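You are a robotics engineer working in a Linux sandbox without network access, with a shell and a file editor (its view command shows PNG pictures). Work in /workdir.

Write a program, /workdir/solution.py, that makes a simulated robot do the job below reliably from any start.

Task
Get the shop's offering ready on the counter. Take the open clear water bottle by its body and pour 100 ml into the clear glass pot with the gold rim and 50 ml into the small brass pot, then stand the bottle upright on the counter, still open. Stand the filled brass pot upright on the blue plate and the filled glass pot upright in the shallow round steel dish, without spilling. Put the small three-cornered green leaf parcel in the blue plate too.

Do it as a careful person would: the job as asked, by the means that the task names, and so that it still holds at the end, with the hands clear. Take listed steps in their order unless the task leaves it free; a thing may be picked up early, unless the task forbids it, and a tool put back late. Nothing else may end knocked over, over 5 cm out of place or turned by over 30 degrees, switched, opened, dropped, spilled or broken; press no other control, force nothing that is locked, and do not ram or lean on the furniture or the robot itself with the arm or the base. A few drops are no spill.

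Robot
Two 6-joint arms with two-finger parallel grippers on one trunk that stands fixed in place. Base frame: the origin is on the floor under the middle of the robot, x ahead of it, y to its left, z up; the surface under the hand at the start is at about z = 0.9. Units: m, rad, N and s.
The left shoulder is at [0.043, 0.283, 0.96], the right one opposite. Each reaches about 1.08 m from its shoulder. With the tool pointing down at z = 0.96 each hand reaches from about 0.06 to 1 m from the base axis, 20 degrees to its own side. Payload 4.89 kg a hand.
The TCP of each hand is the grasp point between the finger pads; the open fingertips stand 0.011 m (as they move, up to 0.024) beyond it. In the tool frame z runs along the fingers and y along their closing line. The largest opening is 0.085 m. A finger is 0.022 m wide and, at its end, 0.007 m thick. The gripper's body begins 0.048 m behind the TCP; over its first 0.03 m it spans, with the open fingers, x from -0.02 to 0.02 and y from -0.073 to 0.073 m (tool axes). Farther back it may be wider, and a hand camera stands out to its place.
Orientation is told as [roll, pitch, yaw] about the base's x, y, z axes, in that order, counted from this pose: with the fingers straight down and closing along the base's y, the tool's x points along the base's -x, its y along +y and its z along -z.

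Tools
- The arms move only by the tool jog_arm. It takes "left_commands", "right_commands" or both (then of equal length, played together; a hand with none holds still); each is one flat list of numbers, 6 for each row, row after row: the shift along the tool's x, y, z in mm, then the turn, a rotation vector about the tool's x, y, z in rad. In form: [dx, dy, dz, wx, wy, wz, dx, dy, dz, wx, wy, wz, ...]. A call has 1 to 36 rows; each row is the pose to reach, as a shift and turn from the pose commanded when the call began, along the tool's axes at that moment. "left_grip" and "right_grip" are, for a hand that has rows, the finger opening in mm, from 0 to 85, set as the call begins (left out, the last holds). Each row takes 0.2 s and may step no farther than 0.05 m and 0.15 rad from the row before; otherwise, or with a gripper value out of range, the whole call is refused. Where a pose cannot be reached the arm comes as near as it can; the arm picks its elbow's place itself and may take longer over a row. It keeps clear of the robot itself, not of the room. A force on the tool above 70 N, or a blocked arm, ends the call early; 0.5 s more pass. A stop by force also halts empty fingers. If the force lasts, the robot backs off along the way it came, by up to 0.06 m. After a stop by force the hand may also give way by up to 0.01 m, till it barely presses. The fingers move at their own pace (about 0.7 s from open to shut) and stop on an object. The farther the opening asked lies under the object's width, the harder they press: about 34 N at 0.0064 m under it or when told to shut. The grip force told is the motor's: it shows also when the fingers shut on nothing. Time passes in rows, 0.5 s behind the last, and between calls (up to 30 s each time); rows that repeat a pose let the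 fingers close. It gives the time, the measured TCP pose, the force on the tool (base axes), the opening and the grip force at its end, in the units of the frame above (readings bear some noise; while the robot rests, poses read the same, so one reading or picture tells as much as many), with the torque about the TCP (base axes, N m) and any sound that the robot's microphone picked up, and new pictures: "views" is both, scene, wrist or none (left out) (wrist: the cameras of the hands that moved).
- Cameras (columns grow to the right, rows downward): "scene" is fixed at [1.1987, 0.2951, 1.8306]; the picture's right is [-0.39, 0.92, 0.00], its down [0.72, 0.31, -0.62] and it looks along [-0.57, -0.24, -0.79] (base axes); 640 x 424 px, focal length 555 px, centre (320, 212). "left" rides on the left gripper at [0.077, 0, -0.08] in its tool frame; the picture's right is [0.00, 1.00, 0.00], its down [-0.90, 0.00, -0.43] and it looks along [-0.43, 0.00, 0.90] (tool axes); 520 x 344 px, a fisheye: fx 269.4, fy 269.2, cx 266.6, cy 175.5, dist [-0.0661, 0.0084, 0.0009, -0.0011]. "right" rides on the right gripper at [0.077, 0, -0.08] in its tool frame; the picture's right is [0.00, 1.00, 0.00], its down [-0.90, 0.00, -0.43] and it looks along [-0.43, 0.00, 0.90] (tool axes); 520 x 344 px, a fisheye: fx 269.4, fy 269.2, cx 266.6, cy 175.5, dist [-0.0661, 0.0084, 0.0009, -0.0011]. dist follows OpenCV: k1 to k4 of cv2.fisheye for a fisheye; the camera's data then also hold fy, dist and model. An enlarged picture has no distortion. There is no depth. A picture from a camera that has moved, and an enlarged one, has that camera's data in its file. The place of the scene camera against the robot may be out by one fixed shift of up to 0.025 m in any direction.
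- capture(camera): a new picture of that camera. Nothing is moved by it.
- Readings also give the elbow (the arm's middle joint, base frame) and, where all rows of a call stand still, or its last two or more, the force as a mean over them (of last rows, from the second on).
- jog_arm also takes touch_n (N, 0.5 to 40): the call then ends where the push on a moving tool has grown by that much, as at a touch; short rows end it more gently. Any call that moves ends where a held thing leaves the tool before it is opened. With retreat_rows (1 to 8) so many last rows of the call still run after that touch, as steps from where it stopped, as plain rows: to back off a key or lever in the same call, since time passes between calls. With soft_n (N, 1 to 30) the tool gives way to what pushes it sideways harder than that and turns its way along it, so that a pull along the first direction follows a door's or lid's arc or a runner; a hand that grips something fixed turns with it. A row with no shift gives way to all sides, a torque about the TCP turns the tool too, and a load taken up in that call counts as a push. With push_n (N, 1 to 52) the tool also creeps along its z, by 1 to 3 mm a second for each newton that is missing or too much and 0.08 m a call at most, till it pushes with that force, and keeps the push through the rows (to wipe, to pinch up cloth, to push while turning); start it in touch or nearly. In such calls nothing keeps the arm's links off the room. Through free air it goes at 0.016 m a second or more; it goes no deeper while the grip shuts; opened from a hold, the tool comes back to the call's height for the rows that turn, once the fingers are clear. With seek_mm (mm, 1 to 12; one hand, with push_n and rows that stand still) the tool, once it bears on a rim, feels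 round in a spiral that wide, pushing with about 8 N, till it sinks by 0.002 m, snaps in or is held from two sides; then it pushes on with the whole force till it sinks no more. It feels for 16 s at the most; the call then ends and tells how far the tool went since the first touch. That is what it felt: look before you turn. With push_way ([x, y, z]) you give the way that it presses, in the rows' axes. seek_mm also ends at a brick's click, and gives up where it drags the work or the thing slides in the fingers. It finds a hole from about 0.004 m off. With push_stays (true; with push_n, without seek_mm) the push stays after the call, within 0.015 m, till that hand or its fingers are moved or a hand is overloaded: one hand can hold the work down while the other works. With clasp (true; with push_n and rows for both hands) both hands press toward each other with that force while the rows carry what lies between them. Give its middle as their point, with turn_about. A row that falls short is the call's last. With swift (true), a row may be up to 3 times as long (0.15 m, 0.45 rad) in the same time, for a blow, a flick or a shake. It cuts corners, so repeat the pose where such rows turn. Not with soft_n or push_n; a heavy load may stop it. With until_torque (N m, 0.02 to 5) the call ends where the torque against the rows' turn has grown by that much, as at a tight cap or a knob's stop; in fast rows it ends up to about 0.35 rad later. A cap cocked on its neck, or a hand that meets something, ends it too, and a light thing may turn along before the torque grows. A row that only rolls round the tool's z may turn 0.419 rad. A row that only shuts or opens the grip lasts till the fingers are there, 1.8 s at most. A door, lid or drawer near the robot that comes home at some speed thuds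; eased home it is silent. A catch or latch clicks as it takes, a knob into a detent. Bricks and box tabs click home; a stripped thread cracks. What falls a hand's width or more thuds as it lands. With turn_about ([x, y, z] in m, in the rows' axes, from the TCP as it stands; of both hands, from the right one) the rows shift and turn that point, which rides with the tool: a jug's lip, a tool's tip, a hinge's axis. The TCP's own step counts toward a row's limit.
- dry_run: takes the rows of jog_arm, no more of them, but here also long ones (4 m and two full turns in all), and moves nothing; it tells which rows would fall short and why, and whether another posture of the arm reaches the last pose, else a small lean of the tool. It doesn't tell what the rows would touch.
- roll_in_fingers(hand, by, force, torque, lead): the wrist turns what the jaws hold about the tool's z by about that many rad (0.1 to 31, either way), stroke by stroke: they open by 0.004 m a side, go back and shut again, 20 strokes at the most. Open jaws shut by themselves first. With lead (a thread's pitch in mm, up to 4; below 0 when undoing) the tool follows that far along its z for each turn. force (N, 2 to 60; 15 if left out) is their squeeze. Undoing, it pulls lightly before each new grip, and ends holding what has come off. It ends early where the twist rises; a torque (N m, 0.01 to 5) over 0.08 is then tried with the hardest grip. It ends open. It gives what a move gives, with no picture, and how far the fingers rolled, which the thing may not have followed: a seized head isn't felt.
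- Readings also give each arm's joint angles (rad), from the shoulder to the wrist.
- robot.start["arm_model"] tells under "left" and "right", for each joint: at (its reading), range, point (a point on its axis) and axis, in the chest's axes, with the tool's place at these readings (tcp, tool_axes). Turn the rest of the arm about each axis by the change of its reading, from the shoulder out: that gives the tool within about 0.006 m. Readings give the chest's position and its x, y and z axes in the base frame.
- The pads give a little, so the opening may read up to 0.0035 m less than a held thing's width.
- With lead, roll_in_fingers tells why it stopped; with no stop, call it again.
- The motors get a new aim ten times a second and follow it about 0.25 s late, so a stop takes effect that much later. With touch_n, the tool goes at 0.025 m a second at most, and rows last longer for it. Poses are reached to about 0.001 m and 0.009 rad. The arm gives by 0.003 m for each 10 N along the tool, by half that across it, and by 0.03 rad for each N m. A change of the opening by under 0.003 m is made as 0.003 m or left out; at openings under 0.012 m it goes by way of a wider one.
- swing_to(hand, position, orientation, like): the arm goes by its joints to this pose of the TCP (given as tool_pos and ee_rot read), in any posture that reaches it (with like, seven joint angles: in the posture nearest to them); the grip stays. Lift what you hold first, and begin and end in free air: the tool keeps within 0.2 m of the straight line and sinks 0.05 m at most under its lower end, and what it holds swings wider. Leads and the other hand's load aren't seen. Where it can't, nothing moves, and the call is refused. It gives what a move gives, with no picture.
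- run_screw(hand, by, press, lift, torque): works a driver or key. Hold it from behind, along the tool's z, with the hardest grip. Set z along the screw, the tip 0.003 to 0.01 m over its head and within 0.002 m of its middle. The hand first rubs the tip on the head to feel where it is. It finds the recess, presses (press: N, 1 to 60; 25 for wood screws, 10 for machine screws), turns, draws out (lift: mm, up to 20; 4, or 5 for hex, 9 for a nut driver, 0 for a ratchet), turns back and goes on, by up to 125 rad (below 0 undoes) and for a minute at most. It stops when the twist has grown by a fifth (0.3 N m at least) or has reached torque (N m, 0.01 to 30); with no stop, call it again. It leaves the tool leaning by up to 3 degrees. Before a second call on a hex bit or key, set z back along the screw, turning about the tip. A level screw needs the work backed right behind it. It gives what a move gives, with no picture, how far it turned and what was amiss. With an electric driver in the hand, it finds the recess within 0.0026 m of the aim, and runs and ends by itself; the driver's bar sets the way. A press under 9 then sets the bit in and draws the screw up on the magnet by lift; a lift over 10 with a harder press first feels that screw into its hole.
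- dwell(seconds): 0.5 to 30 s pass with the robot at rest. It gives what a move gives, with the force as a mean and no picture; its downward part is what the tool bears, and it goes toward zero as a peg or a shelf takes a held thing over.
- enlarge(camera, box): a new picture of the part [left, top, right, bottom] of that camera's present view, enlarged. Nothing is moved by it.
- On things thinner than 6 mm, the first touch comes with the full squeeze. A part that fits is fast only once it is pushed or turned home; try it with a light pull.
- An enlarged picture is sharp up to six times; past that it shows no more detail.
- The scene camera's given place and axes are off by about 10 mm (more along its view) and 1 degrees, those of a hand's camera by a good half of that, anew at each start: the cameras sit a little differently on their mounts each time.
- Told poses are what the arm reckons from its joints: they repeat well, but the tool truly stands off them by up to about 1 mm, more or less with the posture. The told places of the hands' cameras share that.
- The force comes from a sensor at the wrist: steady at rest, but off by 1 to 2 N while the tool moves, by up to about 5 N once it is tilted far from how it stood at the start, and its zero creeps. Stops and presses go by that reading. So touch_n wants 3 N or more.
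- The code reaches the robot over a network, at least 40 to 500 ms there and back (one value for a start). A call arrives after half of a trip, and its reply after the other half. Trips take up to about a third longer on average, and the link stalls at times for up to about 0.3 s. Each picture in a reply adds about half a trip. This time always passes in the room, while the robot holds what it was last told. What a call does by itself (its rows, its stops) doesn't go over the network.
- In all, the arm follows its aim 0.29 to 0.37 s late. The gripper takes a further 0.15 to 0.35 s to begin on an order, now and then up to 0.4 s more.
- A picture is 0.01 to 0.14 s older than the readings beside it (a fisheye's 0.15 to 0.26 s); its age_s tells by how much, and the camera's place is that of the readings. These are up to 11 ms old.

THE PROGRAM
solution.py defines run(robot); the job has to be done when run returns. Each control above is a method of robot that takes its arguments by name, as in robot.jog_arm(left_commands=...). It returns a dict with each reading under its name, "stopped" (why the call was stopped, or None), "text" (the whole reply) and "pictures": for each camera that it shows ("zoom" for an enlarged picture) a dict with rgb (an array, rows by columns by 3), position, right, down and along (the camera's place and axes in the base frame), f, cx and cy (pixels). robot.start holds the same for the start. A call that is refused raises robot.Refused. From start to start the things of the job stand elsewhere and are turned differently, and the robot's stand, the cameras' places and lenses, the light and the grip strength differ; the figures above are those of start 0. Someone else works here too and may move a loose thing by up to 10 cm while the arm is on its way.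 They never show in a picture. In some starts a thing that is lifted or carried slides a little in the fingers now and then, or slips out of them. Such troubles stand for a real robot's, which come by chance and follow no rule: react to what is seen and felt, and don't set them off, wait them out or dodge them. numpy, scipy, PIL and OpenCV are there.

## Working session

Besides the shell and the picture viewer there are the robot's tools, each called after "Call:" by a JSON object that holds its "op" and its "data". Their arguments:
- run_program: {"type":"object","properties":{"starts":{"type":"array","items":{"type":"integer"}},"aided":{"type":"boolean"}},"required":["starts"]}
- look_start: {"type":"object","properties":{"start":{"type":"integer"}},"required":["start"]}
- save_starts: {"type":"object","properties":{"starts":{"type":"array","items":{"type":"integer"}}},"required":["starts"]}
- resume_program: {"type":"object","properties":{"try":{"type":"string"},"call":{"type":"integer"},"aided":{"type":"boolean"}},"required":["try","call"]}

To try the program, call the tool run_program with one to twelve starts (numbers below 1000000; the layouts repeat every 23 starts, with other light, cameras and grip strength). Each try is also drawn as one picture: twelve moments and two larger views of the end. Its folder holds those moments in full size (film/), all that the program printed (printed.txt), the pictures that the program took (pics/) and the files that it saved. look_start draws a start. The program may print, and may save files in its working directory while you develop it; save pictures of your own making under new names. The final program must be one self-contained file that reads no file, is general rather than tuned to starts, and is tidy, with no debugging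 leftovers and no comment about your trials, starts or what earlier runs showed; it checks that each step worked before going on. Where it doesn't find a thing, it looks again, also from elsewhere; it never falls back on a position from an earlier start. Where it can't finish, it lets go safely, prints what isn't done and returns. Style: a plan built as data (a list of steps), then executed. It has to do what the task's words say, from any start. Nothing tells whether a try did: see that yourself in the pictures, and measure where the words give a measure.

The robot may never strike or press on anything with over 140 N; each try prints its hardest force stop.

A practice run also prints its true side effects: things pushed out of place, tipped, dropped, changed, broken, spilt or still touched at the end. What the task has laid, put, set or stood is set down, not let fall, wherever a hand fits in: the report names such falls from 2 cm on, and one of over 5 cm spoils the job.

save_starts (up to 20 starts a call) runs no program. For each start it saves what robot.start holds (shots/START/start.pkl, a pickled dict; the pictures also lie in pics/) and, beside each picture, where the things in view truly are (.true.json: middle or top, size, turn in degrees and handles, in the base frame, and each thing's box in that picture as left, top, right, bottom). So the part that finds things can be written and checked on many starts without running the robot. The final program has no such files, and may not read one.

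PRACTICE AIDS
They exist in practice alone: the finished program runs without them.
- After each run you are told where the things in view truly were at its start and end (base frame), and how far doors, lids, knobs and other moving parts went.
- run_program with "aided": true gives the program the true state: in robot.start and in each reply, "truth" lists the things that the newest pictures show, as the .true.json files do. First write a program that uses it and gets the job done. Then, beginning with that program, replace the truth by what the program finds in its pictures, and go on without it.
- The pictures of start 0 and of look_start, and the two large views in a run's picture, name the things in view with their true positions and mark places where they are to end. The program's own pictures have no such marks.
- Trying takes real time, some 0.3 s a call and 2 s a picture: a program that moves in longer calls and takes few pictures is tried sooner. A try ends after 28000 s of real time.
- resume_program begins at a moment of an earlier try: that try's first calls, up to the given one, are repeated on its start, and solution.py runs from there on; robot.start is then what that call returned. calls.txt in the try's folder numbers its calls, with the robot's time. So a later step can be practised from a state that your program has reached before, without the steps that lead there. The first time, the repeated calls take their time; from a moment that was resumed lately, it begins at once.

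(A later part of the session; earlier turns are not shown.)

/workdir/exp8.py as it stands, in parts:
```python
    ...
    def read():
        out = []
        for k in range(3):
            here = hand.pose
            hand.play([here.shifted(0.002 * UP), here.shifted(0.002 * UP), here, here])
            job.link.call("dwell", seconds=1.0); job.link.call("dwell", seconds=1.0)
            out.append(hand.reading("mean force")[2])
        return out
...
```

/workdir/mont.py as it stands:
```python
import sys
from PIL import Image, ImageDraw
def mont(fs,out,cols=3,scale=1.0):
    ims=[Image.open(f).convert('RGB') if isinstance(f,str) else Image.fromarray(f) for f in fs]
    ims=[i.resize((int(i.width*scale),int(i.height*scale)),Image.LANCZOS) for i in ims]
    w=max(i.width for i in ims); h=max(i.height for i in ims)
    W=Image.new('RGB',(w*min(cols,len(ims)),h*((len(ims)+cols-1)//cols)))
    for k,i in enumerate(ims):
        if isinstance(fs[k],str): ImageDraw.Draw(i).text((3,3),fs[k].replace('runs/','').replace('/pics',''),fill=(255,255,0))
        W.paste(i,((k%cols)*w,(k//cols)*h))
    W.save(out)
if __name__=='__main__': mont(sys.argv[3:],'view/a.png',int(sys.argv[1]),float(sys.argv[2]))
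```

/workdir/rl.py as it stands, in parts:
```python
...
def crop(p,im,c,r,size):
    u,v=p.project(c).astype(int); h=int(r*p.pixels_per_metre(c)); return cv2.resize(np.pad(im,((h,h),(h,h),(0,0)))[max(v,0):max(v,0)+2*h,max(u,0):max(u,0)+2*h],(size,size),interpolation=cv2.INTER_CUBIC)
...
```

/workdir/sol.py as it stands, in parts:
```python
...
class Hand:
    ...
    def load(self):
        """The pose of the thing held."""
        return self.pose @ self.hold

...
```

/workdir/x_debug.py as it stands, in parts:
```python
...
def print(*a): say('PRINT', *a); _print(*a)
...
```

```bash
cd /workdir; cat src/h_job.py
```

```text
# ---------------------------------------------------------------------------------------------
# The job
# ---------------------------------------------------------------------------------------------

SHORTFALL = 3.5         # ml; a pour that is shorter than this is topped up
SURPLUS_TRUST = 0.6     # the share of a dose's error that is expected of the next one too
USUAL_FILL = 500.0      # ml; where the water level is first looked for
STILL = 0.005           # a thing that is seen this close to its place has not been moved
RIM_GAP = 0.016         # under a load that crosses a rim; it may slide a little on the way
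MOST_SLIDE = 0.006      # a load that has slid farther in the fingers is taken anew
MOST_BOTTLE_SLIDE = (0.045, 0.2)    # the same for the bottle, in m and rad

# The left hand's poses for finding the things (x, y, z, bearing, dip); the right one mirrors them.
SURVEY = [(0.53, 0.24, 1.34, 0.0, np.pi / 2), (0.60, 0.42, 1.29, -1.5, 1.4),
          (0.45, 0.50, 1.30, 0.0, np.pi / 2), (0.62, 0.16, 1.32, 0.8, np.pi / 2)]


class Job:
    """The steps of the job. Each can be run again after a trouble, and checks its own result."""

    def __init__(self, robot):
        self.link = Link(robot)
        self.hands = {side: Hand(self.link, side) for side in SIDES}
        self.eyes = Eyes(self.link, self.hands)
        self.planner = Planner(self.hands, self.eyes)
        self.places = self.eyes.places
        self.volume = USUAL_FILL
        self.first_volume = None
        self.gauged = None      # the bottle's pose in the hand when it was last known in full
        self.surplus = 0.0      # the bottle pours as if it held so many ml more than it does
        self.poured = dict.fromkeys(MEASURES, 0.0)
        self.fallen = set()

    # Moving and looking

    def holder(self, name):
        return next((hand for hand in self.hands.values() if hand.held == name), None)

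    def go(self, hand, goal, *onward):
        """Take a hand to a pose, and straight onward; if the other is in the way, it makes room."""
        if hand.pose.gap(goal)[0] < 0.01 and hand.pose.gap(goal)[1] < 0.05:
            return hand.move(goal, *onward)
        corners = self.planner.route(hand, goal)
        other = self.planner.other(hand)
        if corners is None and not other.held:
            other.move(*self.planner.route(other, rest_pose(other.side)) or [])
            corners = self.planner.route(hand, goal)
        if corners is None:
            raise Trouble(f"there is no free way for the {hand.side} hand")
        hand.move(*corners, *onward)

    def rest(self, hand):
        self.go(hand, rest_pose(hand.side))

    def watch(self, hand, sights, avoid, dip, flank=UP):
        """Put a free hand where its camera has these sights, clear of the spheres to avoid."""
        for pose in self.planner.lookout(hand, sights, avoid, dip, flank):
            corners = self.planner.route(hand, pose)
            if corners:
                return hand.move(*corners)
        self.rest(hand)

    def observe(self, hand, target, on_bottle):
        """Turn a free hand's camera on one target."""
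        sights = [(target, self.eyes.blockers(on_bottle, but=hand))]
        self.watch(hand, sights, self.planner.other(hand).spheres(), 0.5 if on_bottle else 0.9)

    def nearer_hand(self, place):
        return self.hands["left" if place.p[1] > 0 else "right"]

    def find(self, name):
        """See where a thing is now: at its place, round about, from elsewhere, or anywhere."""
        eyes = self.eyes
        if eyes.look(name) or not eyes.search([name]):
            return
        free = [hand for hand in self.hands.values() if not hand.held]
        for hand in sorted(free, key=lambda hand: -hand.pose.p[2]):
            self.observe(hand, mark_target(name, self.places[name]), name == "bottle")
            if eyes.look(name) or not eyes.search([name]) or not eyes.search([name], WORK_AREA):
                return
        raise Trouble(f"the {name} is not to be found")

    def stayed(self, name, hand, within=STILL):
        """Look at a thing; tells whether it and the hand are still as they were planned for."""
        place, tool = self.places[name], hand.pose
        self.find(name)
        distance, angle = place.gap(self.places[name])
        return distance < within and angle < 0.15 and tool.gap(hand.pose)[0] < STILL

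    def glance(self, start, goal):
        """Look again at the things along a way, as far as they are in plain view."""
        for name, place in list(self.places.items()):
            near = segment_gap(place.p, start * [1, 1, 0] + place.p[2] * UP,
                               goal * [1, 1, 0] + place.p[2] * UP) < 0.2 + KINDS[name].radius
            if (near and self.eyes.cameras_for(mark_target(name, place), name == "bottle", 0.6)
                    and not self.eyes.look(name, most=1)):
                self.eyes.search([name])

    # Taking and letting go

    def choose(self, options, what):
        cost, choice = min(options, key=lambda option: option[0])
        if cost >= NO_WAY:
            raise Trouble(f"no way was found to {what}")
        return choice

    def seize(self, hand, name, hold):
        """Shut the fingers on a thing and lift it a little."""
        hand.grip(0.0)
        if not hand.grips(name):
            raise Trouble(f"the fingers did not get the {name}")
        hand.held, hand.origin = name, self.places[name]
        hand.hold = hold @ standing(-GRIPS[name].sag * UP)
        self.eyes.forget(name)
        hand.move(self.carrying(hand, hand.load.at_height(hand.origin.p[2])))
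        if not hand.grips(name):
            raise Slip(f"the {name} has slipped out of the fingers")

    def carrying(self, hand, place):
        """The tool's pose with its load just above a place."""
        return place.shifted(GRIPS[hand.held].carry * UP) @ hand.hold.inverse()

    def land(self, hand, place):
        """Lower the load by touch onto a place below it; gives how far it has slid down."""
        depth = hand.load.p[2] - place.p[2]
        if not hand.lower(depth + 0.015, depth - 0.008) or not hand.grips(hand.held):
            raise Trouble(f"the {hand.held} did not come to stand")
        slide = hand.load.p[2] - place.p[2]
        hand.hold = hand.pose.inverse() @ hand.load.at_height(place.p[2])
        return slide

    def let_go(self, hand):
        name, landed = hand.held, hand.load
        hand.grip(GRIPS[name].opening)
        hand.held = None
        self.eyes.forget(name, landed)
        self.draw_back(hand)

    def set_down(self, hand, place):
        self.go(hand, self.carrying(hand, place))
        if hand.held == "bottle":
            self.eyes.check_hold(hand)
            hand.move(self.carrying(hand, place))
        self.land(hand, place)
        self.let_go(hand)

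    def draw_back(self, hand):
        """Take the open fingers away from what stands between them."""
        tool = hand.pose
        ahead = tool.R @ UP
        shift = 0.07 * UP if ahead[2] < -0.8 else -BOTTLE_APPROACH * unit(ahead * [1, 1, 0])
        hand.move(tool.shifted(shift))

    def recover(self):
        """After a trouble: note what has been lost, put down all but the bottle, free the hands."""
        for hand in self.hands.values():
            if hand.held and not hand.grips(hand.held):
                self.eyes.forget(hand.held, standing(hand.load.at_height(COUNTER_Z).p))
                self.fallen.add(hand.held)
                hand.held = None
            if hand.held in VESSELS:
                self.set_down(hand, hand.origin)
            elif not hand.held and self.planner.straddles(hand):
                hand.grip(hand.opening + 0.02)
                self.draw_back(hand)

    def give_up(self):
        """Set down what is held and take the hands away."""
        self.recover()
        if self.holder("bottle"):
            self.stand_bottle()
        for hand in self.hands.values():
            self.rest(hand)

    # The bottle

    def read_level(self):
        """Find the standing bottle; gives the millilitres in it, or None."""
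        self.find("bottle")
        bottle, doubt = self.places["bottle"], 120.0 if self.first_volume else 250.0
        water = self.eyes.water(bottle, self.volume, doubt)
        if not water:
            self.observe(self.nearer_hand(bottle), shore_target(bottle, self.volume), True)
            water = self.eyes.water(bottle, self.volume, doubt)
        return water and water.volume

    def take_bottle(self):
        """Take the bottle with the hand that is best placed for the pours still to do."""
        planner = self.planner
        volume = self.read_level()
        if volume is None:
            raise Trouble("the water level is not to be seen")
        self.volume, self.first_volume = volume, self.first_volume or volume
        due = [pot for pot in MEASURES if self.missing(pot)]
        options = []
        for hand in self.hands.values():
            costs = [planner.stance(hand, BOTTLE_HOLD, pot, volume, self.missing(pot))[0]
                     for pot in due]
            cost = planner.bottle_grasp(hand)[0] + costs[0] + min(sum(costs[1:]), 8)
            options.append((cost, hand))
        return self.grasp_bottle(self.choose(options, "pour"))

    def grasp_bottle(self, hand):
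        self.rest(self.planner.other(hand))
        hand.grip(OPEN)
        for _ in range(4):
            bearing = self.choose([self.planner.bottle_grasp(hand)], "take the bottle")
            grasp = standing(self.places["bottle"].p, bearing) @ BOTTLE_HOLD.inverse()
            self.go(hand, grasp.shifted(-BOTTLE_APPROACH * heading(bearing)))
            if self.stayed("bottle", hand):
                hand.move(standing(self.places["bottle"].p, bearing) @ BOTTLE_HOLD.inverse())
                self.seize(hand, "bottle", BOTTLE_HOLD)
                self.gauged = BOTTLE_HOLD
                return hand
        raise Trouble("the bottle does not stay in its place")

    def gauge(self, hand, bottle, doubt):
        """Hold the bottle at an upright pose; gives the millilitres in it, or None."""
        hand.move(bottle @ hand.hold.inverse())
        error = self.eyes.check_hold(hand)
        hand.move(bottle @ hand.hold.inverse())
        # A bottle that has slid along the pads may have shifted across them too.
        play = 0.0004 + 0.3 * length(hand.hold.apply(RING) - self.gauged.apply(RING))
        water = self.eyes.water(hand.load, self.volume, doubt, play) if error < 0.0012 else None
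        if water:
            hand.hold = self.gauged = swung(hand.hold, water.swing)
        return water and water.volume

    def rim(self, pot):
        return self.places[pot].p + KINDS[pot].height * UP

    def face(self, hand, pot):
        """Bring the upright bottle before a pot, with the other hand's camera on both."""
        other, amount = self.planner.other(hand), self.missing(pot)
        for _ in range(4):
            self.find(pot)
            self.glance(hand.pose.p, self.places[pot].p)
            cost, stance = self.planner.stance(hand, hand.hold, pot, self.volume, amount)
            if cost >= NO_WAY:
                self.stand_bottle()
                raise Trouble(f"the {hand.side} hand cannot pour into the {pot}")
            brim = brim_tilt(self.volume)
            bottles = [stance.bottle(self.rim(pot), tilt) for tilt in np.linspace(0, brim + 0.1, 9)]
            tools = [bottle @ hand.hold.inverse() for bottle in bottles]
            upright, tilted = (hand.spheres([tools[i]], loaded=False) for i in (0, -1))
            sights = [(neck_target(bottles[0]), upright),
                      (shore_target(bottles[0], self.volume - amount / 2), upright),
                      (neck_target(bottles[-1]), tilted),
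                      (mark_target(pot, self.places[pot]), hand.spheres([tools[-1]]))]
            swept = hand.spheres(sampled([hand.pose, tools[0]])[::4] + tools)
            self.watch(other, sights, swept, 0.4, flank=bottles[0].R @ Y)
            if self.stayed(pot, hand):
                self.go(hand, tools[0])
                if not hand.can_follow(tools):
                    raise Trouble(f"the {hand.side} arm cannot tilt the bottle there")
                if self.stayed(pot, hand):
                    return stance
        raise Trouble(f"the {pot} does not stay in its place")

    def tilt(self, hand, stance, rim, goal):
        """Turn the bottle along a stance, from its present tilt to another."""
        start = hand.tilt
        tilts = start + (goal - start) * np.r_[eased(int(abs(goal - start) / 0.065) + 2), 1.0]
        hand.follow([stance.bottle(rim, tilt) @ hand.hold.inverse() for tilt in tilts])

    def aim(self, hand, stance, pot, rim, tilt):
        """With the lip above the pot, see the two again and set it right."""
        for _ in range(4):
            self.eyes.check_hold(hand)
            if not self.eyes.look(pot, most=1) or length(self.rim(pot) - rim) > 0.006:
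                raise Trouble(f"the {pot} is no longer under the bottle")
            goal = stance.bottle(rim, tilt)
            miss = length(goal.apply(LIP) - hand.load.apply(LIP))
            hand.move(goal @ hand.hold.inverse())
            if miss < 0.004:
                return
        raise Trouble("the bottle keeps sliding in the fingers")

    def let_out(self, hand, stance, pot, rim, dose):
        """Tilt the bottle over a pot, pour a dose by the flow law, and right the bottle again."""
        volume = self.volume + self.surplus
        ready = brim_tilt(volume) - READY_GAP
        try:
            self.tilt(hand, stance, rim, ready)
            self.aim(hand, stance, pot, rim, ready)
            self.book(pot, dose)
            hand.follow([stance.bottle(rim, tilt) @ hand.hold.inverse()
                         for tilt in dose_tilts(volume, dose)])
        finally:
            if hand.grips("bottle"):
                self.tilt(hand, stance, rim, 0.0)

    def book(self, pot, amount):
        self.poured[pot] += amount
        self.volume -= amount

    def missing(self, pot):
        """Millilitres still to be poured into a pot."""
        rest = MEASURES[pot] - self.poured[pot]
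        return rest if rest > SHORTFALL else 0.0

    def pour(self, pot):
        """Pour a pot's measure in doses; the water level in the bottle tells what each came to."""
        if not self.missing(pot):
            return
        hand = self.holder("bottle")
        if hand and np.any(np.greater(hand.hold.gap(BOTTLE_HOLD), MOST_BOTTLE_SLIDE)):
            self.stand_bottle()
        hand = self.holder("bottle") or self.take_bottle()
        stance = self.face(hand, pot)
        rim = self.rim(pot)
        upright = stance.bottle(rim, 0.0)
        self.volume = self.gauge(hand, upright, 40.0) or self.volume
        self.surplus *= SURPLUS_TRUST
        for _ in range(7):
            dose = np.interp(self.missing(pot), MISSING, DOSES)
            self.let_out(hand, stance, pot, rim, dose)
            extra = self.volume - (self.gauge(hand, upright, 25.0 + dose / 2) or self.volume)
            self.book(pot, extra)
            self.surplus = np.clip(self.surplus + SURPLUS_TRUST * extra, -50.0, 50.0)
            if not self.missing(pot):
                return
        raise Trouble(f"the {pot} holds only {self.poured[pot]:.0f} ml")

    def stand_bottle(self):
        hand = self.holder("bottle")
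        if hand:
            self.glance(hand.pose.p, hand.origin.p)
            spot = self.choose([self.planner.bottle_spot(hand)], "stand the bottle")
            self.rest(self.planner.other(hand))
            self.set_down(hand, spot)
        self.find("bottle")

    def take_stock(self):
        """Tell what has been poured, and what the standing bottle has lost in all."""
        for pot, amount in self.poured.items():
            print(f"Poured {amount:.0f} ml into the {pot}")
        volume = self.read_level()
        if volume:
            print(f"The bottle holds {self.first_volume - volume:.0f} ml less than before")

    # The pots and the parcel

    def make_way(self, name):
        """Stand the bottle elsewhere if it is all that keeps the hands from a thing."""
        planner = self.planner
        if planner.carrier(name)[0] >= NO_WAY > planner.carrier(name, ["bottle"])[0]:
            options = [(planner.bottle_grasp(hand)[0], hand) for hand in self.hands.values()]
            self.grasp_bottle(self.choose(options, "move the bottle"))
        if self.holder("bottle"):
            self.stand_bottle()

    def take(self, name):
        """Take a thing from above, with the hand that is best placed to bring it to its vessel."""
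        for _ in range(4):
            self.make_way(name)
            hand, hold = self.choose([self.planner.carrier(name)], f"take the {name}")
            self.rest(self.planner.other(hand))
            self.go(hand, (self.places[name] @ hold.inverse()).shifted(HOVER * UP))
            hand.grip(GRIPS[name].opening)
            if self.stayed(name, hand):
                grasp = self.places[name] @ hold.inverse()
                hand.move(grasp.shifted(HOVER * UP))
                if hand.lower(HOVER) and hand.pose.p[2] > grasp.p[2] + 0.004:
                    raise Trouble(f"the fingers met something above the {name}")
                self.seize(hand, name, hold)
                return hand
        raise Trouble(f"the {name} does not stay in its place")

    def seat(self, hand):
        name = hand.held
        return self.choose([self.planner.seat(hand, name, hand.hold)], f"set the {name} down")

    def bring(self, hand):
        """Carry a load low to the side of its vessel; tells whether it may go on from there.

        It is stood down there, to feel whether it has slid and to keep it safe meanwhile.
        """
        vessel = VESSELS[hand.held]
        self.glance(hand.load.p, self.places[vessel].p)
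        gate = self.planner.gate(hand, vessel, self.seat(hand).R)
        if gate is None:
            return True
        self.go(hand, self.carrying(hand, gate))
        hand.origin = gate
        slide = self.land(hand, gate)
        return self.stayed(vessel, hand, 0.02) and slide < MOST_SLIDE

    def lift_in(self, hand):
        """Lift a load over the rim of its vessel and stand it inside."""
        vessel = VESSELS[hand.held]
        for _ in range(3):
            seat = self.seat(hand)
            above = seat.at_height(COUNTER_Z + KINDS[vessel].height + RIM_GAP)
            self.go(hand, above @ hand.hold.inverse(), self.carrying(hand, seat))
            hold = hand.hold
            self.land(hand, seat)
            if self.stayed(vessel, hand, 0.01):
                return
            hand.hold = hold
        raise Trouble(f"the {vessel} does not stay in its place")

    def check_upright(self, pot):
        """Look closely at a pot that has fallen: its outline fits only if it still stands."""
        place = self.places[pot]
        hand = self.nearer_hand(place)
        self.observe(hand, mark_target(pot, place), False)
        sighting = self.eyes.sight(hand.side, pot, place.p)
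        if not sighting or sighting.quality < 0.55:
            raise Trouble(f"the {pot} has fallen and is not seen to stand upright")

    def is_put(self, name):
        vessel = VESSELS[name]
        self.find(name)
        if name in self.fallen and name in MEASURES:
            self.check_upright(name)
        self.find(vessel)
        return self.planner.lies_in(name, vessel, 0.02 if vessel == "dish" else 0.07)

    def put(self, name):
        """Get a thing into its vessel. If it has slid on the way, it is taken anew."""
        for _ in range(4):
            if self.is_put(name):
                return
            hand = self.take(name)
            if self.bring(hand):
                self.lift_in(hand)
            self.let_go(hand)
        raise Trouble(f"the {name} is not in the {VESSELS[name]}")

    # First and last

    def survey(self):
        """Find all the things from above; seeing them from several sides calibrates the cameras."""
        for hand in self.hands.values():
            hand.move(hand.pose.at_height(SURVEY[0][2]))
        for index, (x, y, z, bearing, dip) in enumerate(SURVEY):
            for side, sign in SIDES.items():
                pose = Pose(np.array([x, sign * y, z]), tool_axes(sign * bearing, dip))
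                self.go(self.hands[side], pose)
            unseen = [name for name in KINDS
                      if name not in self.places or not self.eyes.look(name, most=3)]
            if unseen:
                self.eyes.search(unseen, WORK_AREA)
            missing = [name for name in KINDS if name not in self.places and name != "cap"]
            if self.eyes.align_scene() and index and not missing:
                break
        if missing:
            raise Trouble("not found: " + ", ".join(missing))
        self.eyes.tolerance = 0.004
        self.planner.mark_counter()

    def finish(self):
        """Take the hands away and see that everything is still as it should be."""
        for name in VESSELS:
            for hand in self.hands.values():
                if not hand.held:
                    self.rest(hand)
            self.put(name)
        self.find("bottle")
        for hand in self.hands.values():
            self.rest(hand)


Step = namedtuple("Step", "title action arguments", defaults=[()])
PLAN = [
    Step("find the things", Job.survey),
    Step("pour 100 ml into the glass pot", Job.pour, ["glass pot"]),
    Step("pour 50 ml into the brass pot", Job.pour, ["brass pot"]),
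    Step("stand the bottle on the counter", Job.stand_bottle),
    Step("measure what is left in the bottle", Job.take_stock),
    Step("stand the brass pot on the plate", Job.put, ["brass pot"]),
    Step("stand the glass pot in the dish", Job.put, ["glass pot"]),
    Step("put the parcel in the plate", Job.put, ["parcel"]),
    Step("clear the hands and check the offering", Job.finish),
]
ATTEMPTS = 9


def carry_out(job, step):
    """Run a step, and again after each trouble; tells whether it worked."""
    job.planner.whim = 0.0
    for attempt in range(ATTEMPTS):
        try:
            if attempt:
                job.recover()
            step.action(job, *step.arguments)
            return True
        except Trouble as trouble:
            print(f"{step.title}: {trouble}")
            if not isinstance(trouble, Slip):
                job.planner.whim = min(job.planner.whim + 1.0, 3.0)
    return False


def run(robot):
    job = Job(robot)
    for index, step in enumerate(PLAN):
        if not carry_out(job, step):
            carry_out(job, Step("let go", Job.give_up))
            print("Not done: " + "; ".join(later.title for later in PLAN[index:]))
            return
    print("Done")
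    for name in sorted(job.fallen - {"parcel"}):
        print(f"The {name} slipped out of the fingers on the way and may have lost water")
```

```bash
cd /workdir; python3 - <<'E'
from PIL import Image, ImageDraw
import glob
from mont import mont
import numpy as np
ims=[]
for s in [1140]+list(range(1142,1152)):
    im=Image.open(f'runs/034_start{s}/film.png').convert('RGB')
    c=im.crop((18,600,622,1000))
    ImageDraw.Draw(c).text((3,3),str(s),fill=(255,0,0))
    ims.append(np.array(c))
mont(ims,'view/a.png',3,1.0)
E
```

```text
(no output)
```

View /workdir/view/a.png

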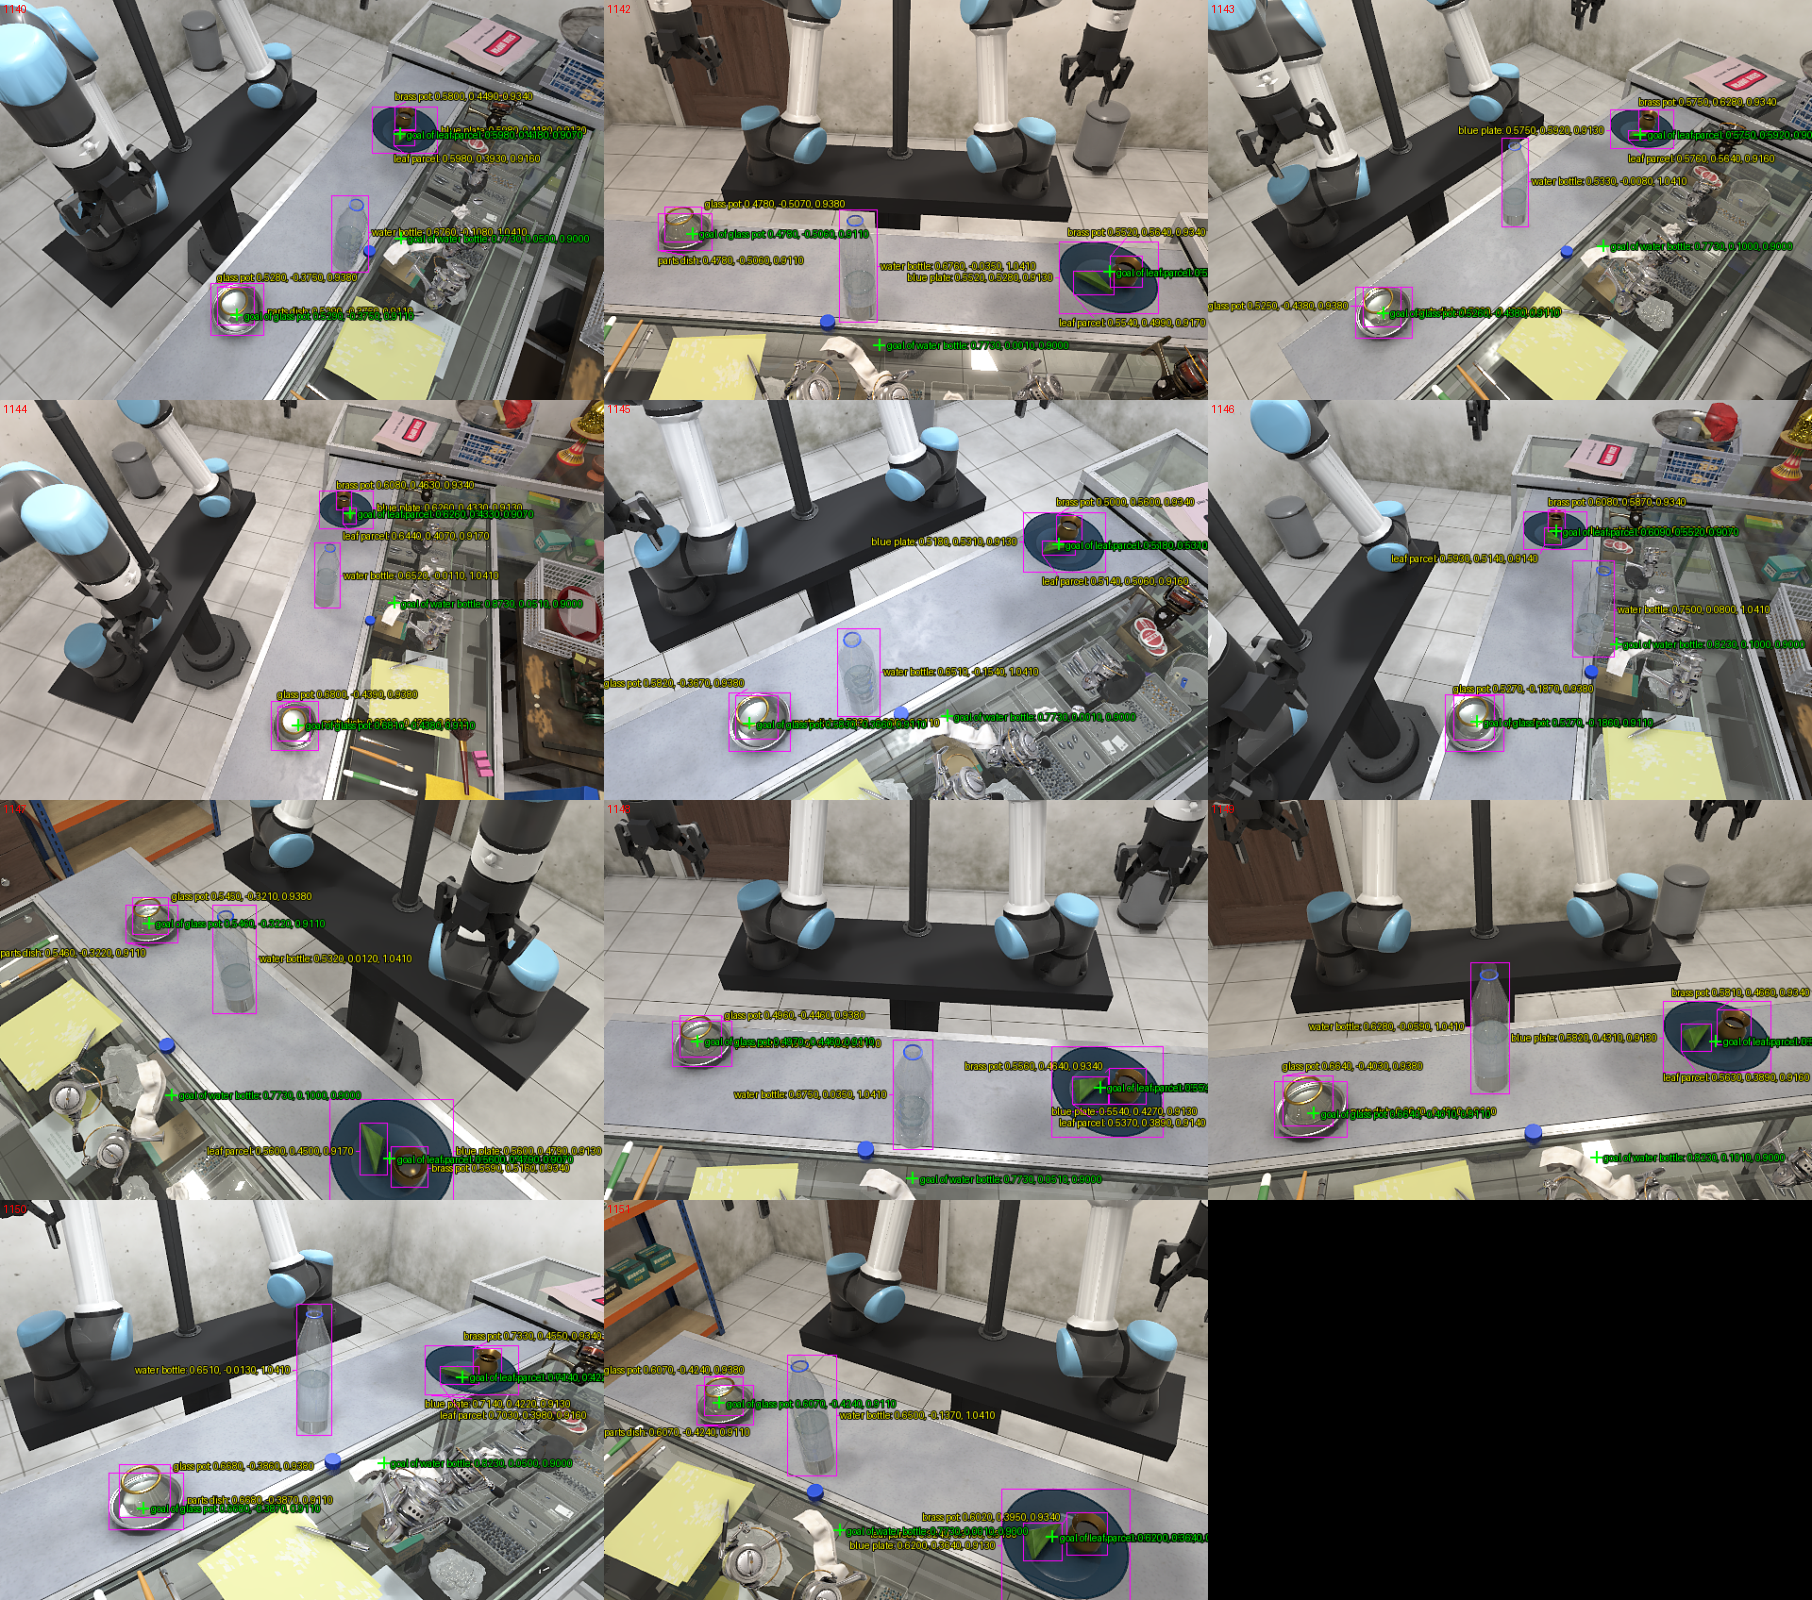

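```bash
cd /workdir; for s in 1140 $(seq 1142 1151); do echo "== $s"; cat runs/034_start$s/printed.txt; done; ls runs/034_start1141/pics | sed -n '150,215p' | tr '\n' ' '
```

```text
== 1140
Poured 100 ml into the glass pot
Poured 48 ml into the brass pot
The bottle holds 146 ml less than before
Done
== 1142
Poured 98 ml into the glass pot
Poured 50 ml into the brass pot
The bottle holds 147 ml less than before
put the parcel in the plate: the fingers did not get the parcel
Done
== 1143
Poured 103 ml into the glass pot
Poured 51 ml into the brass pot
The bottle holds 156 ml less than before
Done
== 1144
Poured 99 ml into the glass pot
Poured 49 ml into the brass pot
The bottle holds 151 ml less than before
Done
== 1145
Poured 103 ml into the glass pot
Poured 51 ml into the brass pot
The bottle holds 155 ml less than before
Done
== 1146
Poured 101 ml into the glass pot
Poured 50 ml into the brass pot
The bottle holds 146 ml less than before
Done
== 1147
Poured 98 ml into the glass pot
Poured 48 ml into the brass pot
The bottle holds 142 ml less than before
Done
== 1148
Poured 101 ml into the glass pot
Poured 52 ml into the brass pot
The bottle holds 154 ml less than before
Done
== 1149
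Poured 97 ml into the glass pot
Poured 51 ml into the brass pot
The bottle holds 150 ml less than before
Done
== 1150
Poured 100 ml into the glass pot
Poured 51 ml into the brass pot
The bottle holds 151 ml less than before
Done
== 1151
Poured 101 ml into the glass pot
Poured 49 ml into the brass pot
The bottle holds 152 ml less than before
Done
119_zoom.png 120_zoom.json 120_zoom.png 121_zoom.json 121_zoom.png 128_zoom.json 128_zoom.png 129_zoom.json 129_zoom.png 131_zoom.json 131_zoom.png 132_zoom.json 132_zoom.png 135_zoom.json 135_zoom.png 136_zoom.json 136_zoom.png 137_zoom.json 137_zoom.png 143_zoom.json 143_zoom.png 144_zoom.json 144_zoom.png 146_zoom.json 146_zoom.png 147_zoom.json 147_zoom.png 148_zoom.json 148_zoom.png 149_zoom.json 149_zoom.png 150_zoom.json 150_zoom.png 151_zoom.json 151_zoom.png 152_zoom.json 152_zoom.png 156_zoom.json 156_zoom.png 160_zoom.json 160_zoom.png 162_zoom.json 162_zoom.png 163_zoom.json 163_zoom.png 166_zoom.json 166_zoom.png 168_zoom.json 168_zoom.png 169_zoom.json 169_zoom.png 171_zoom.json 171_zoom.png 172_zoom.json 172_zoom.png 179_zoom.json 179_zoom.png 180_zoom.json 180_zoom.png 182_zoom.json 182_zoom.png 184_zoom.json 184_zoom.png 186_zoom.json 186_zoom.png 188_zoom.json 
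```

```bash
cd /workdir; python3 - <<'E'
import glob,json,os
for f in sorted(glob.glob('runs/034_start1141/pics/*.json')):
    n=int(os.path.basename(f).split('_')[0])
    if 168<=n<=260:
        d=json.load(open(f))
        print(os.path.basename(f), {k:(d[k] if k!='position' else [round(x,3) for x in d[k]]) for k in d if k in('position','time','camera','call')})
E
```

```text
168_zoom.json {'position': [0.704, 0.358, 1.208]}
169_zoom.json {'position': [0.704, 0.358, 1.208]}
171_zoom.json {'position': [0.704, 0.358, 1.208]}
172_zoom.json {'position': [0.704, 0.358, 1.208]}
179_zoom.json {'position': [0.704, 0.358, 1.208]}
180_zoom.json {'position': [0.694, 0.722, 1.779]}
182_zoom.json {'position': [0.704, 0.358, 1.208]}
184_zoom.json {'position': [0.704, 0.358, 1.208]}
186_zoom.json {'position': [0.704, 0.358, 1.208]}
188_zoom.json {'position': [0.704, 0.358, 1.208]}
189_zoom.json {'position': [0.704, 0.358, 1.208]}
195_zoom.json {'position': [0.704, 0.358, 1.208]}
196_zoom.json {'position': [0.694, 0.722, 1.779]}
198_zoom.json {'position': [0.704, 0.358, 1.208]}
199_zoom.json {'position': [0.704, 0.358, 1.208]}
200_zoom.json {'position': [0.704, 0.358, 1.208]}
206_zoom.json {'position': [0.694, 0.722, 1.779]}
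207_zoom.json {'position': [0.326, 0.42, 1.38]}
213_zoom.json {'position': [0.326, 0.42, 1.38]}
214_zoom.json {'position': [0.694, 0.722, 1.779]}
215_zoom.json {'position': [0.326, 0.42, 1.38]}
216_zoom.json {'position': [0.694, 0.722, 1.779]}
217_zoom.json {'position': [0.326, 0.42, 1.38]}
218_zoom.json {'position': [0.694, 0.722, 1.779]}
219_zoom.json {'position': [0.326, 0.42, 1.38]}
220_zoom.json {'position': [0.694, 0.722, 1.779]}
221_zoom.json {'position': [0.326, 0.42, 1.38]}
222_zoom.json {'position': [0.694, 0.722, 1.779]}
229_zoom.json {'position': [0.616, 0.115, 1.077]}
230_zoom.json {'position': [0.323, -0.42, 1.38]}
236_zoom.json {'position': [0.694, 0.722, 1.779]}
237_zoom.json {'position': [0.323, -0.42, 1.38]}
238_zoom.json {'position': [0.694, 0.722, 1.779]}
239_zoom.json {'position': [0.694, 0.722, 1.779]}
243_zoom.json {'position': [0.694, 0.722, 1.779]}
244_zoom.json {'position': [0.584, 0.223, 1.023]}
249_zoom.json {'position': [0.558, 0.427, 1.027]}
250_zoom.json {'position': [0.694, 0.722, 1.779]}
253_zoom.json {'position': [0.558, 0.426, 1.097]}
254_zoom.json {'position': [0.694, 0.722, 1.779]}
255_zoom.json {'position': [0.558, 0.426, 1.097]}
256_zoom.json {'position': [0.694, 0.722, 1.779]}
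257_zoom.json {'position': [0.323, -0.42, 1.38]}
258_zoom.json {'position': [0.694, 0.722, 1.779]}
259_zoom.json {'position': [0.323, -0.42, 1.38]}
260_zoom.json {'position': [0.694, 0.722, 1.779]}
```

```bash
cd /workdir; python3 - <<'E'
import glob,json,os
fs=[]
for f in sorted(glob.glob('runs/034_start1141/pics/*.json')):
    n=int(os.path.basename(f).split('_')[0])
    if 260<=n<=300:
        d=json.load(open(f))
        print(os.path.basename(f), [round(x,3) for x in d['position']])
        fs.append(f.replace('.json','.png'))
from mont import mont
mont(fs[2:18],'view/a.png',4,0.6)
E
```

```text
260_zoom.json [0.694, 0.722, 1.779]
267_zoom.json [0.678, -0.328, 1.106]
268_zoom.json [0.694, 0.722, 1.779]
273_zoom.json [0.326, 0.421, 1.38]
278_zoom.json [0.628, -0.38, 1.054]
279_zoom.json [0.326, 0.421, 1.38]
285_zoom.json [0.585, -0.458, 1.162]
286_zoom.json [0.694, 0.722, 1.779]
287_scene.json [0.694, 0.722, 1.779]
288_left.json [0.326, 0.421, 1.38]
289_right.json [0.585, -0.458, 1.162]
290_zoom.json [0.585, -0.458, 1.162]
291_zoom.json [0.694, 0.722, 1.779]
292_zoom.json [0.585, -0.458, 1.162]
293_zoom.json [0.694, 0.722, 1.779]
294_zoom.json [0.585, -0.458, 1.162]
295_zoom.json [0.694, 0.722, 1.779]
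296_zoom.json [0.585, -0.458, 1.162]
297_zoom.json [0.694, 0.722, 1.779]
298_zoom.json [0.326, 0.421, 1.38]
```

View /workdir/view/a.png

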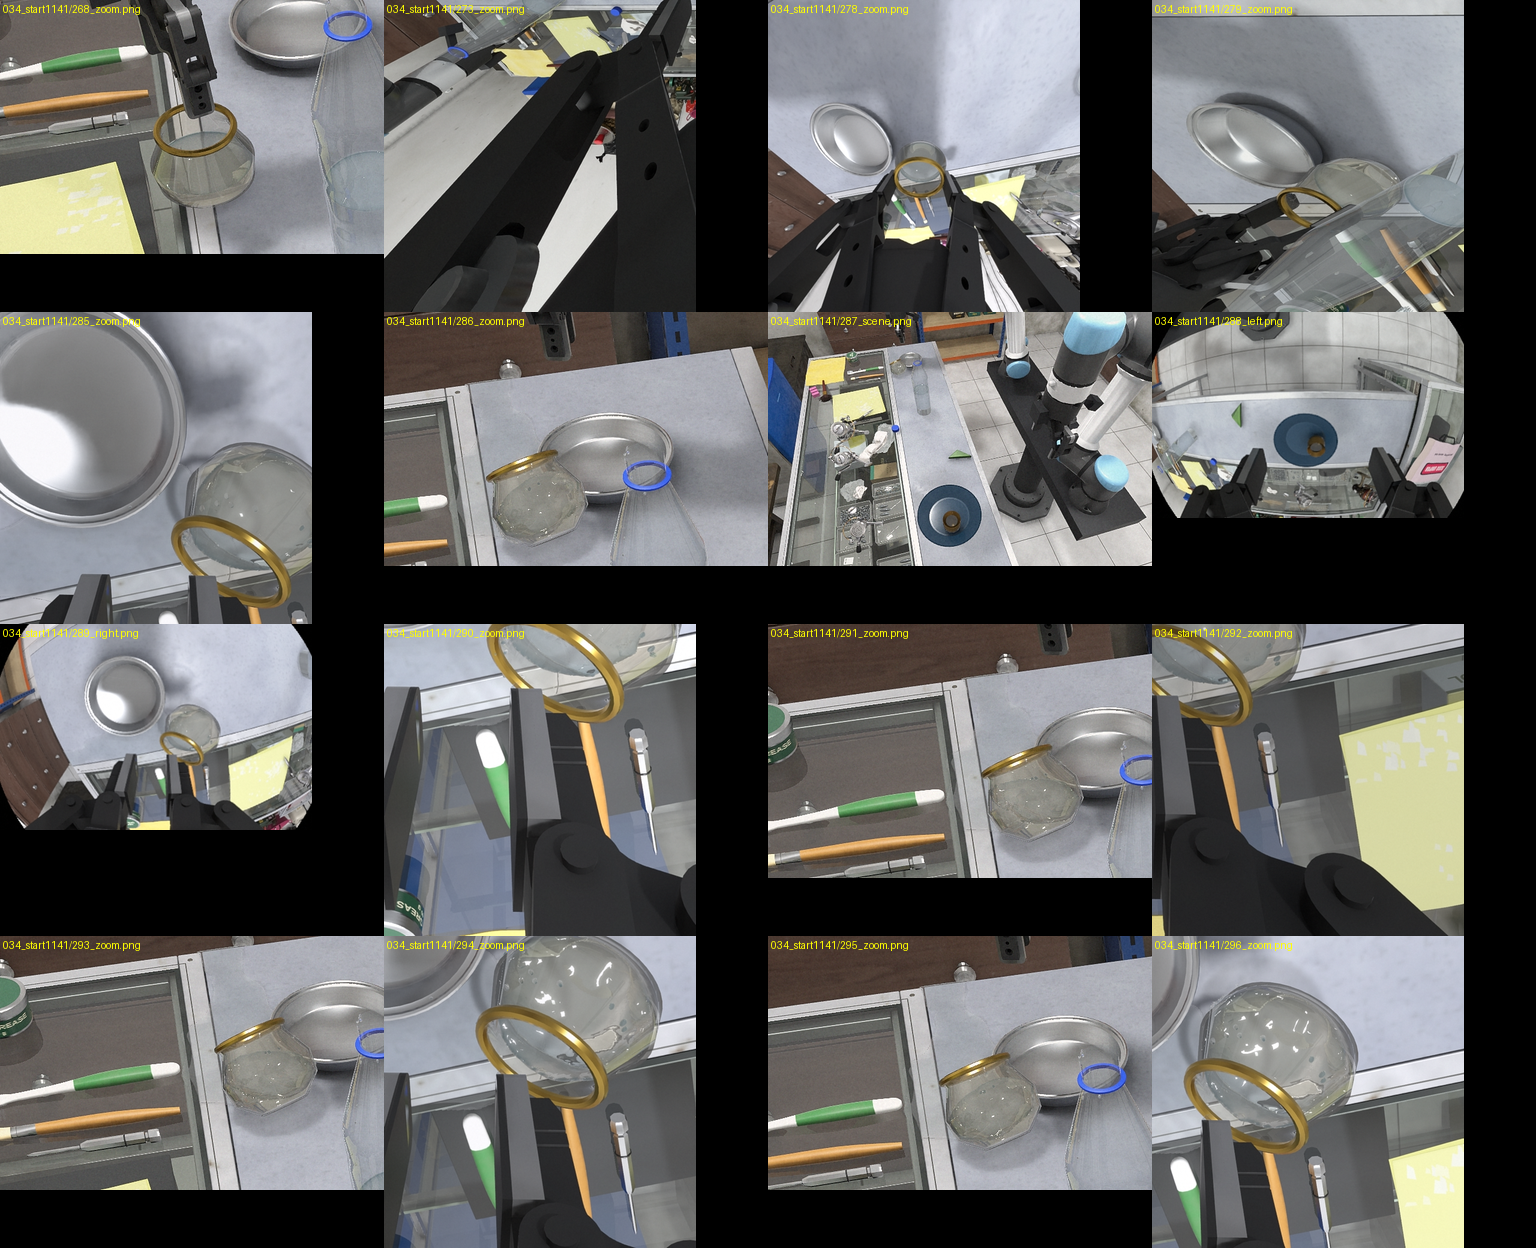

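```bash
cd /workdir; cmp solution.py runs/034_start1151/solution.py && echo "same as tried"; python3 -c "import ast;ast.parse(open('solution.py').read());print('parses')"; grep -nE "open\(|pickle|\.load\(|imread|truth|savez|imwrite" solution.py || echo "no file access, no truth"; grep -nE "^(import|from) " solution.py
```

```text
same as tried
parses
no file access, no truth
7:from collections import namedtuple
8:from copy import copy
9:from dataclasses import dataclass, field, replace
10:from functools import cached_property
11:from itertools import product
13:import cv2
14:import numpy as np
15:from scipy.ndimage import gaussian_filter, gaussian_filter1d, maximum_filter
16:from scipy.optimize import brentq, least_squares
17:from scipy.spatial.transform import Rotation
```

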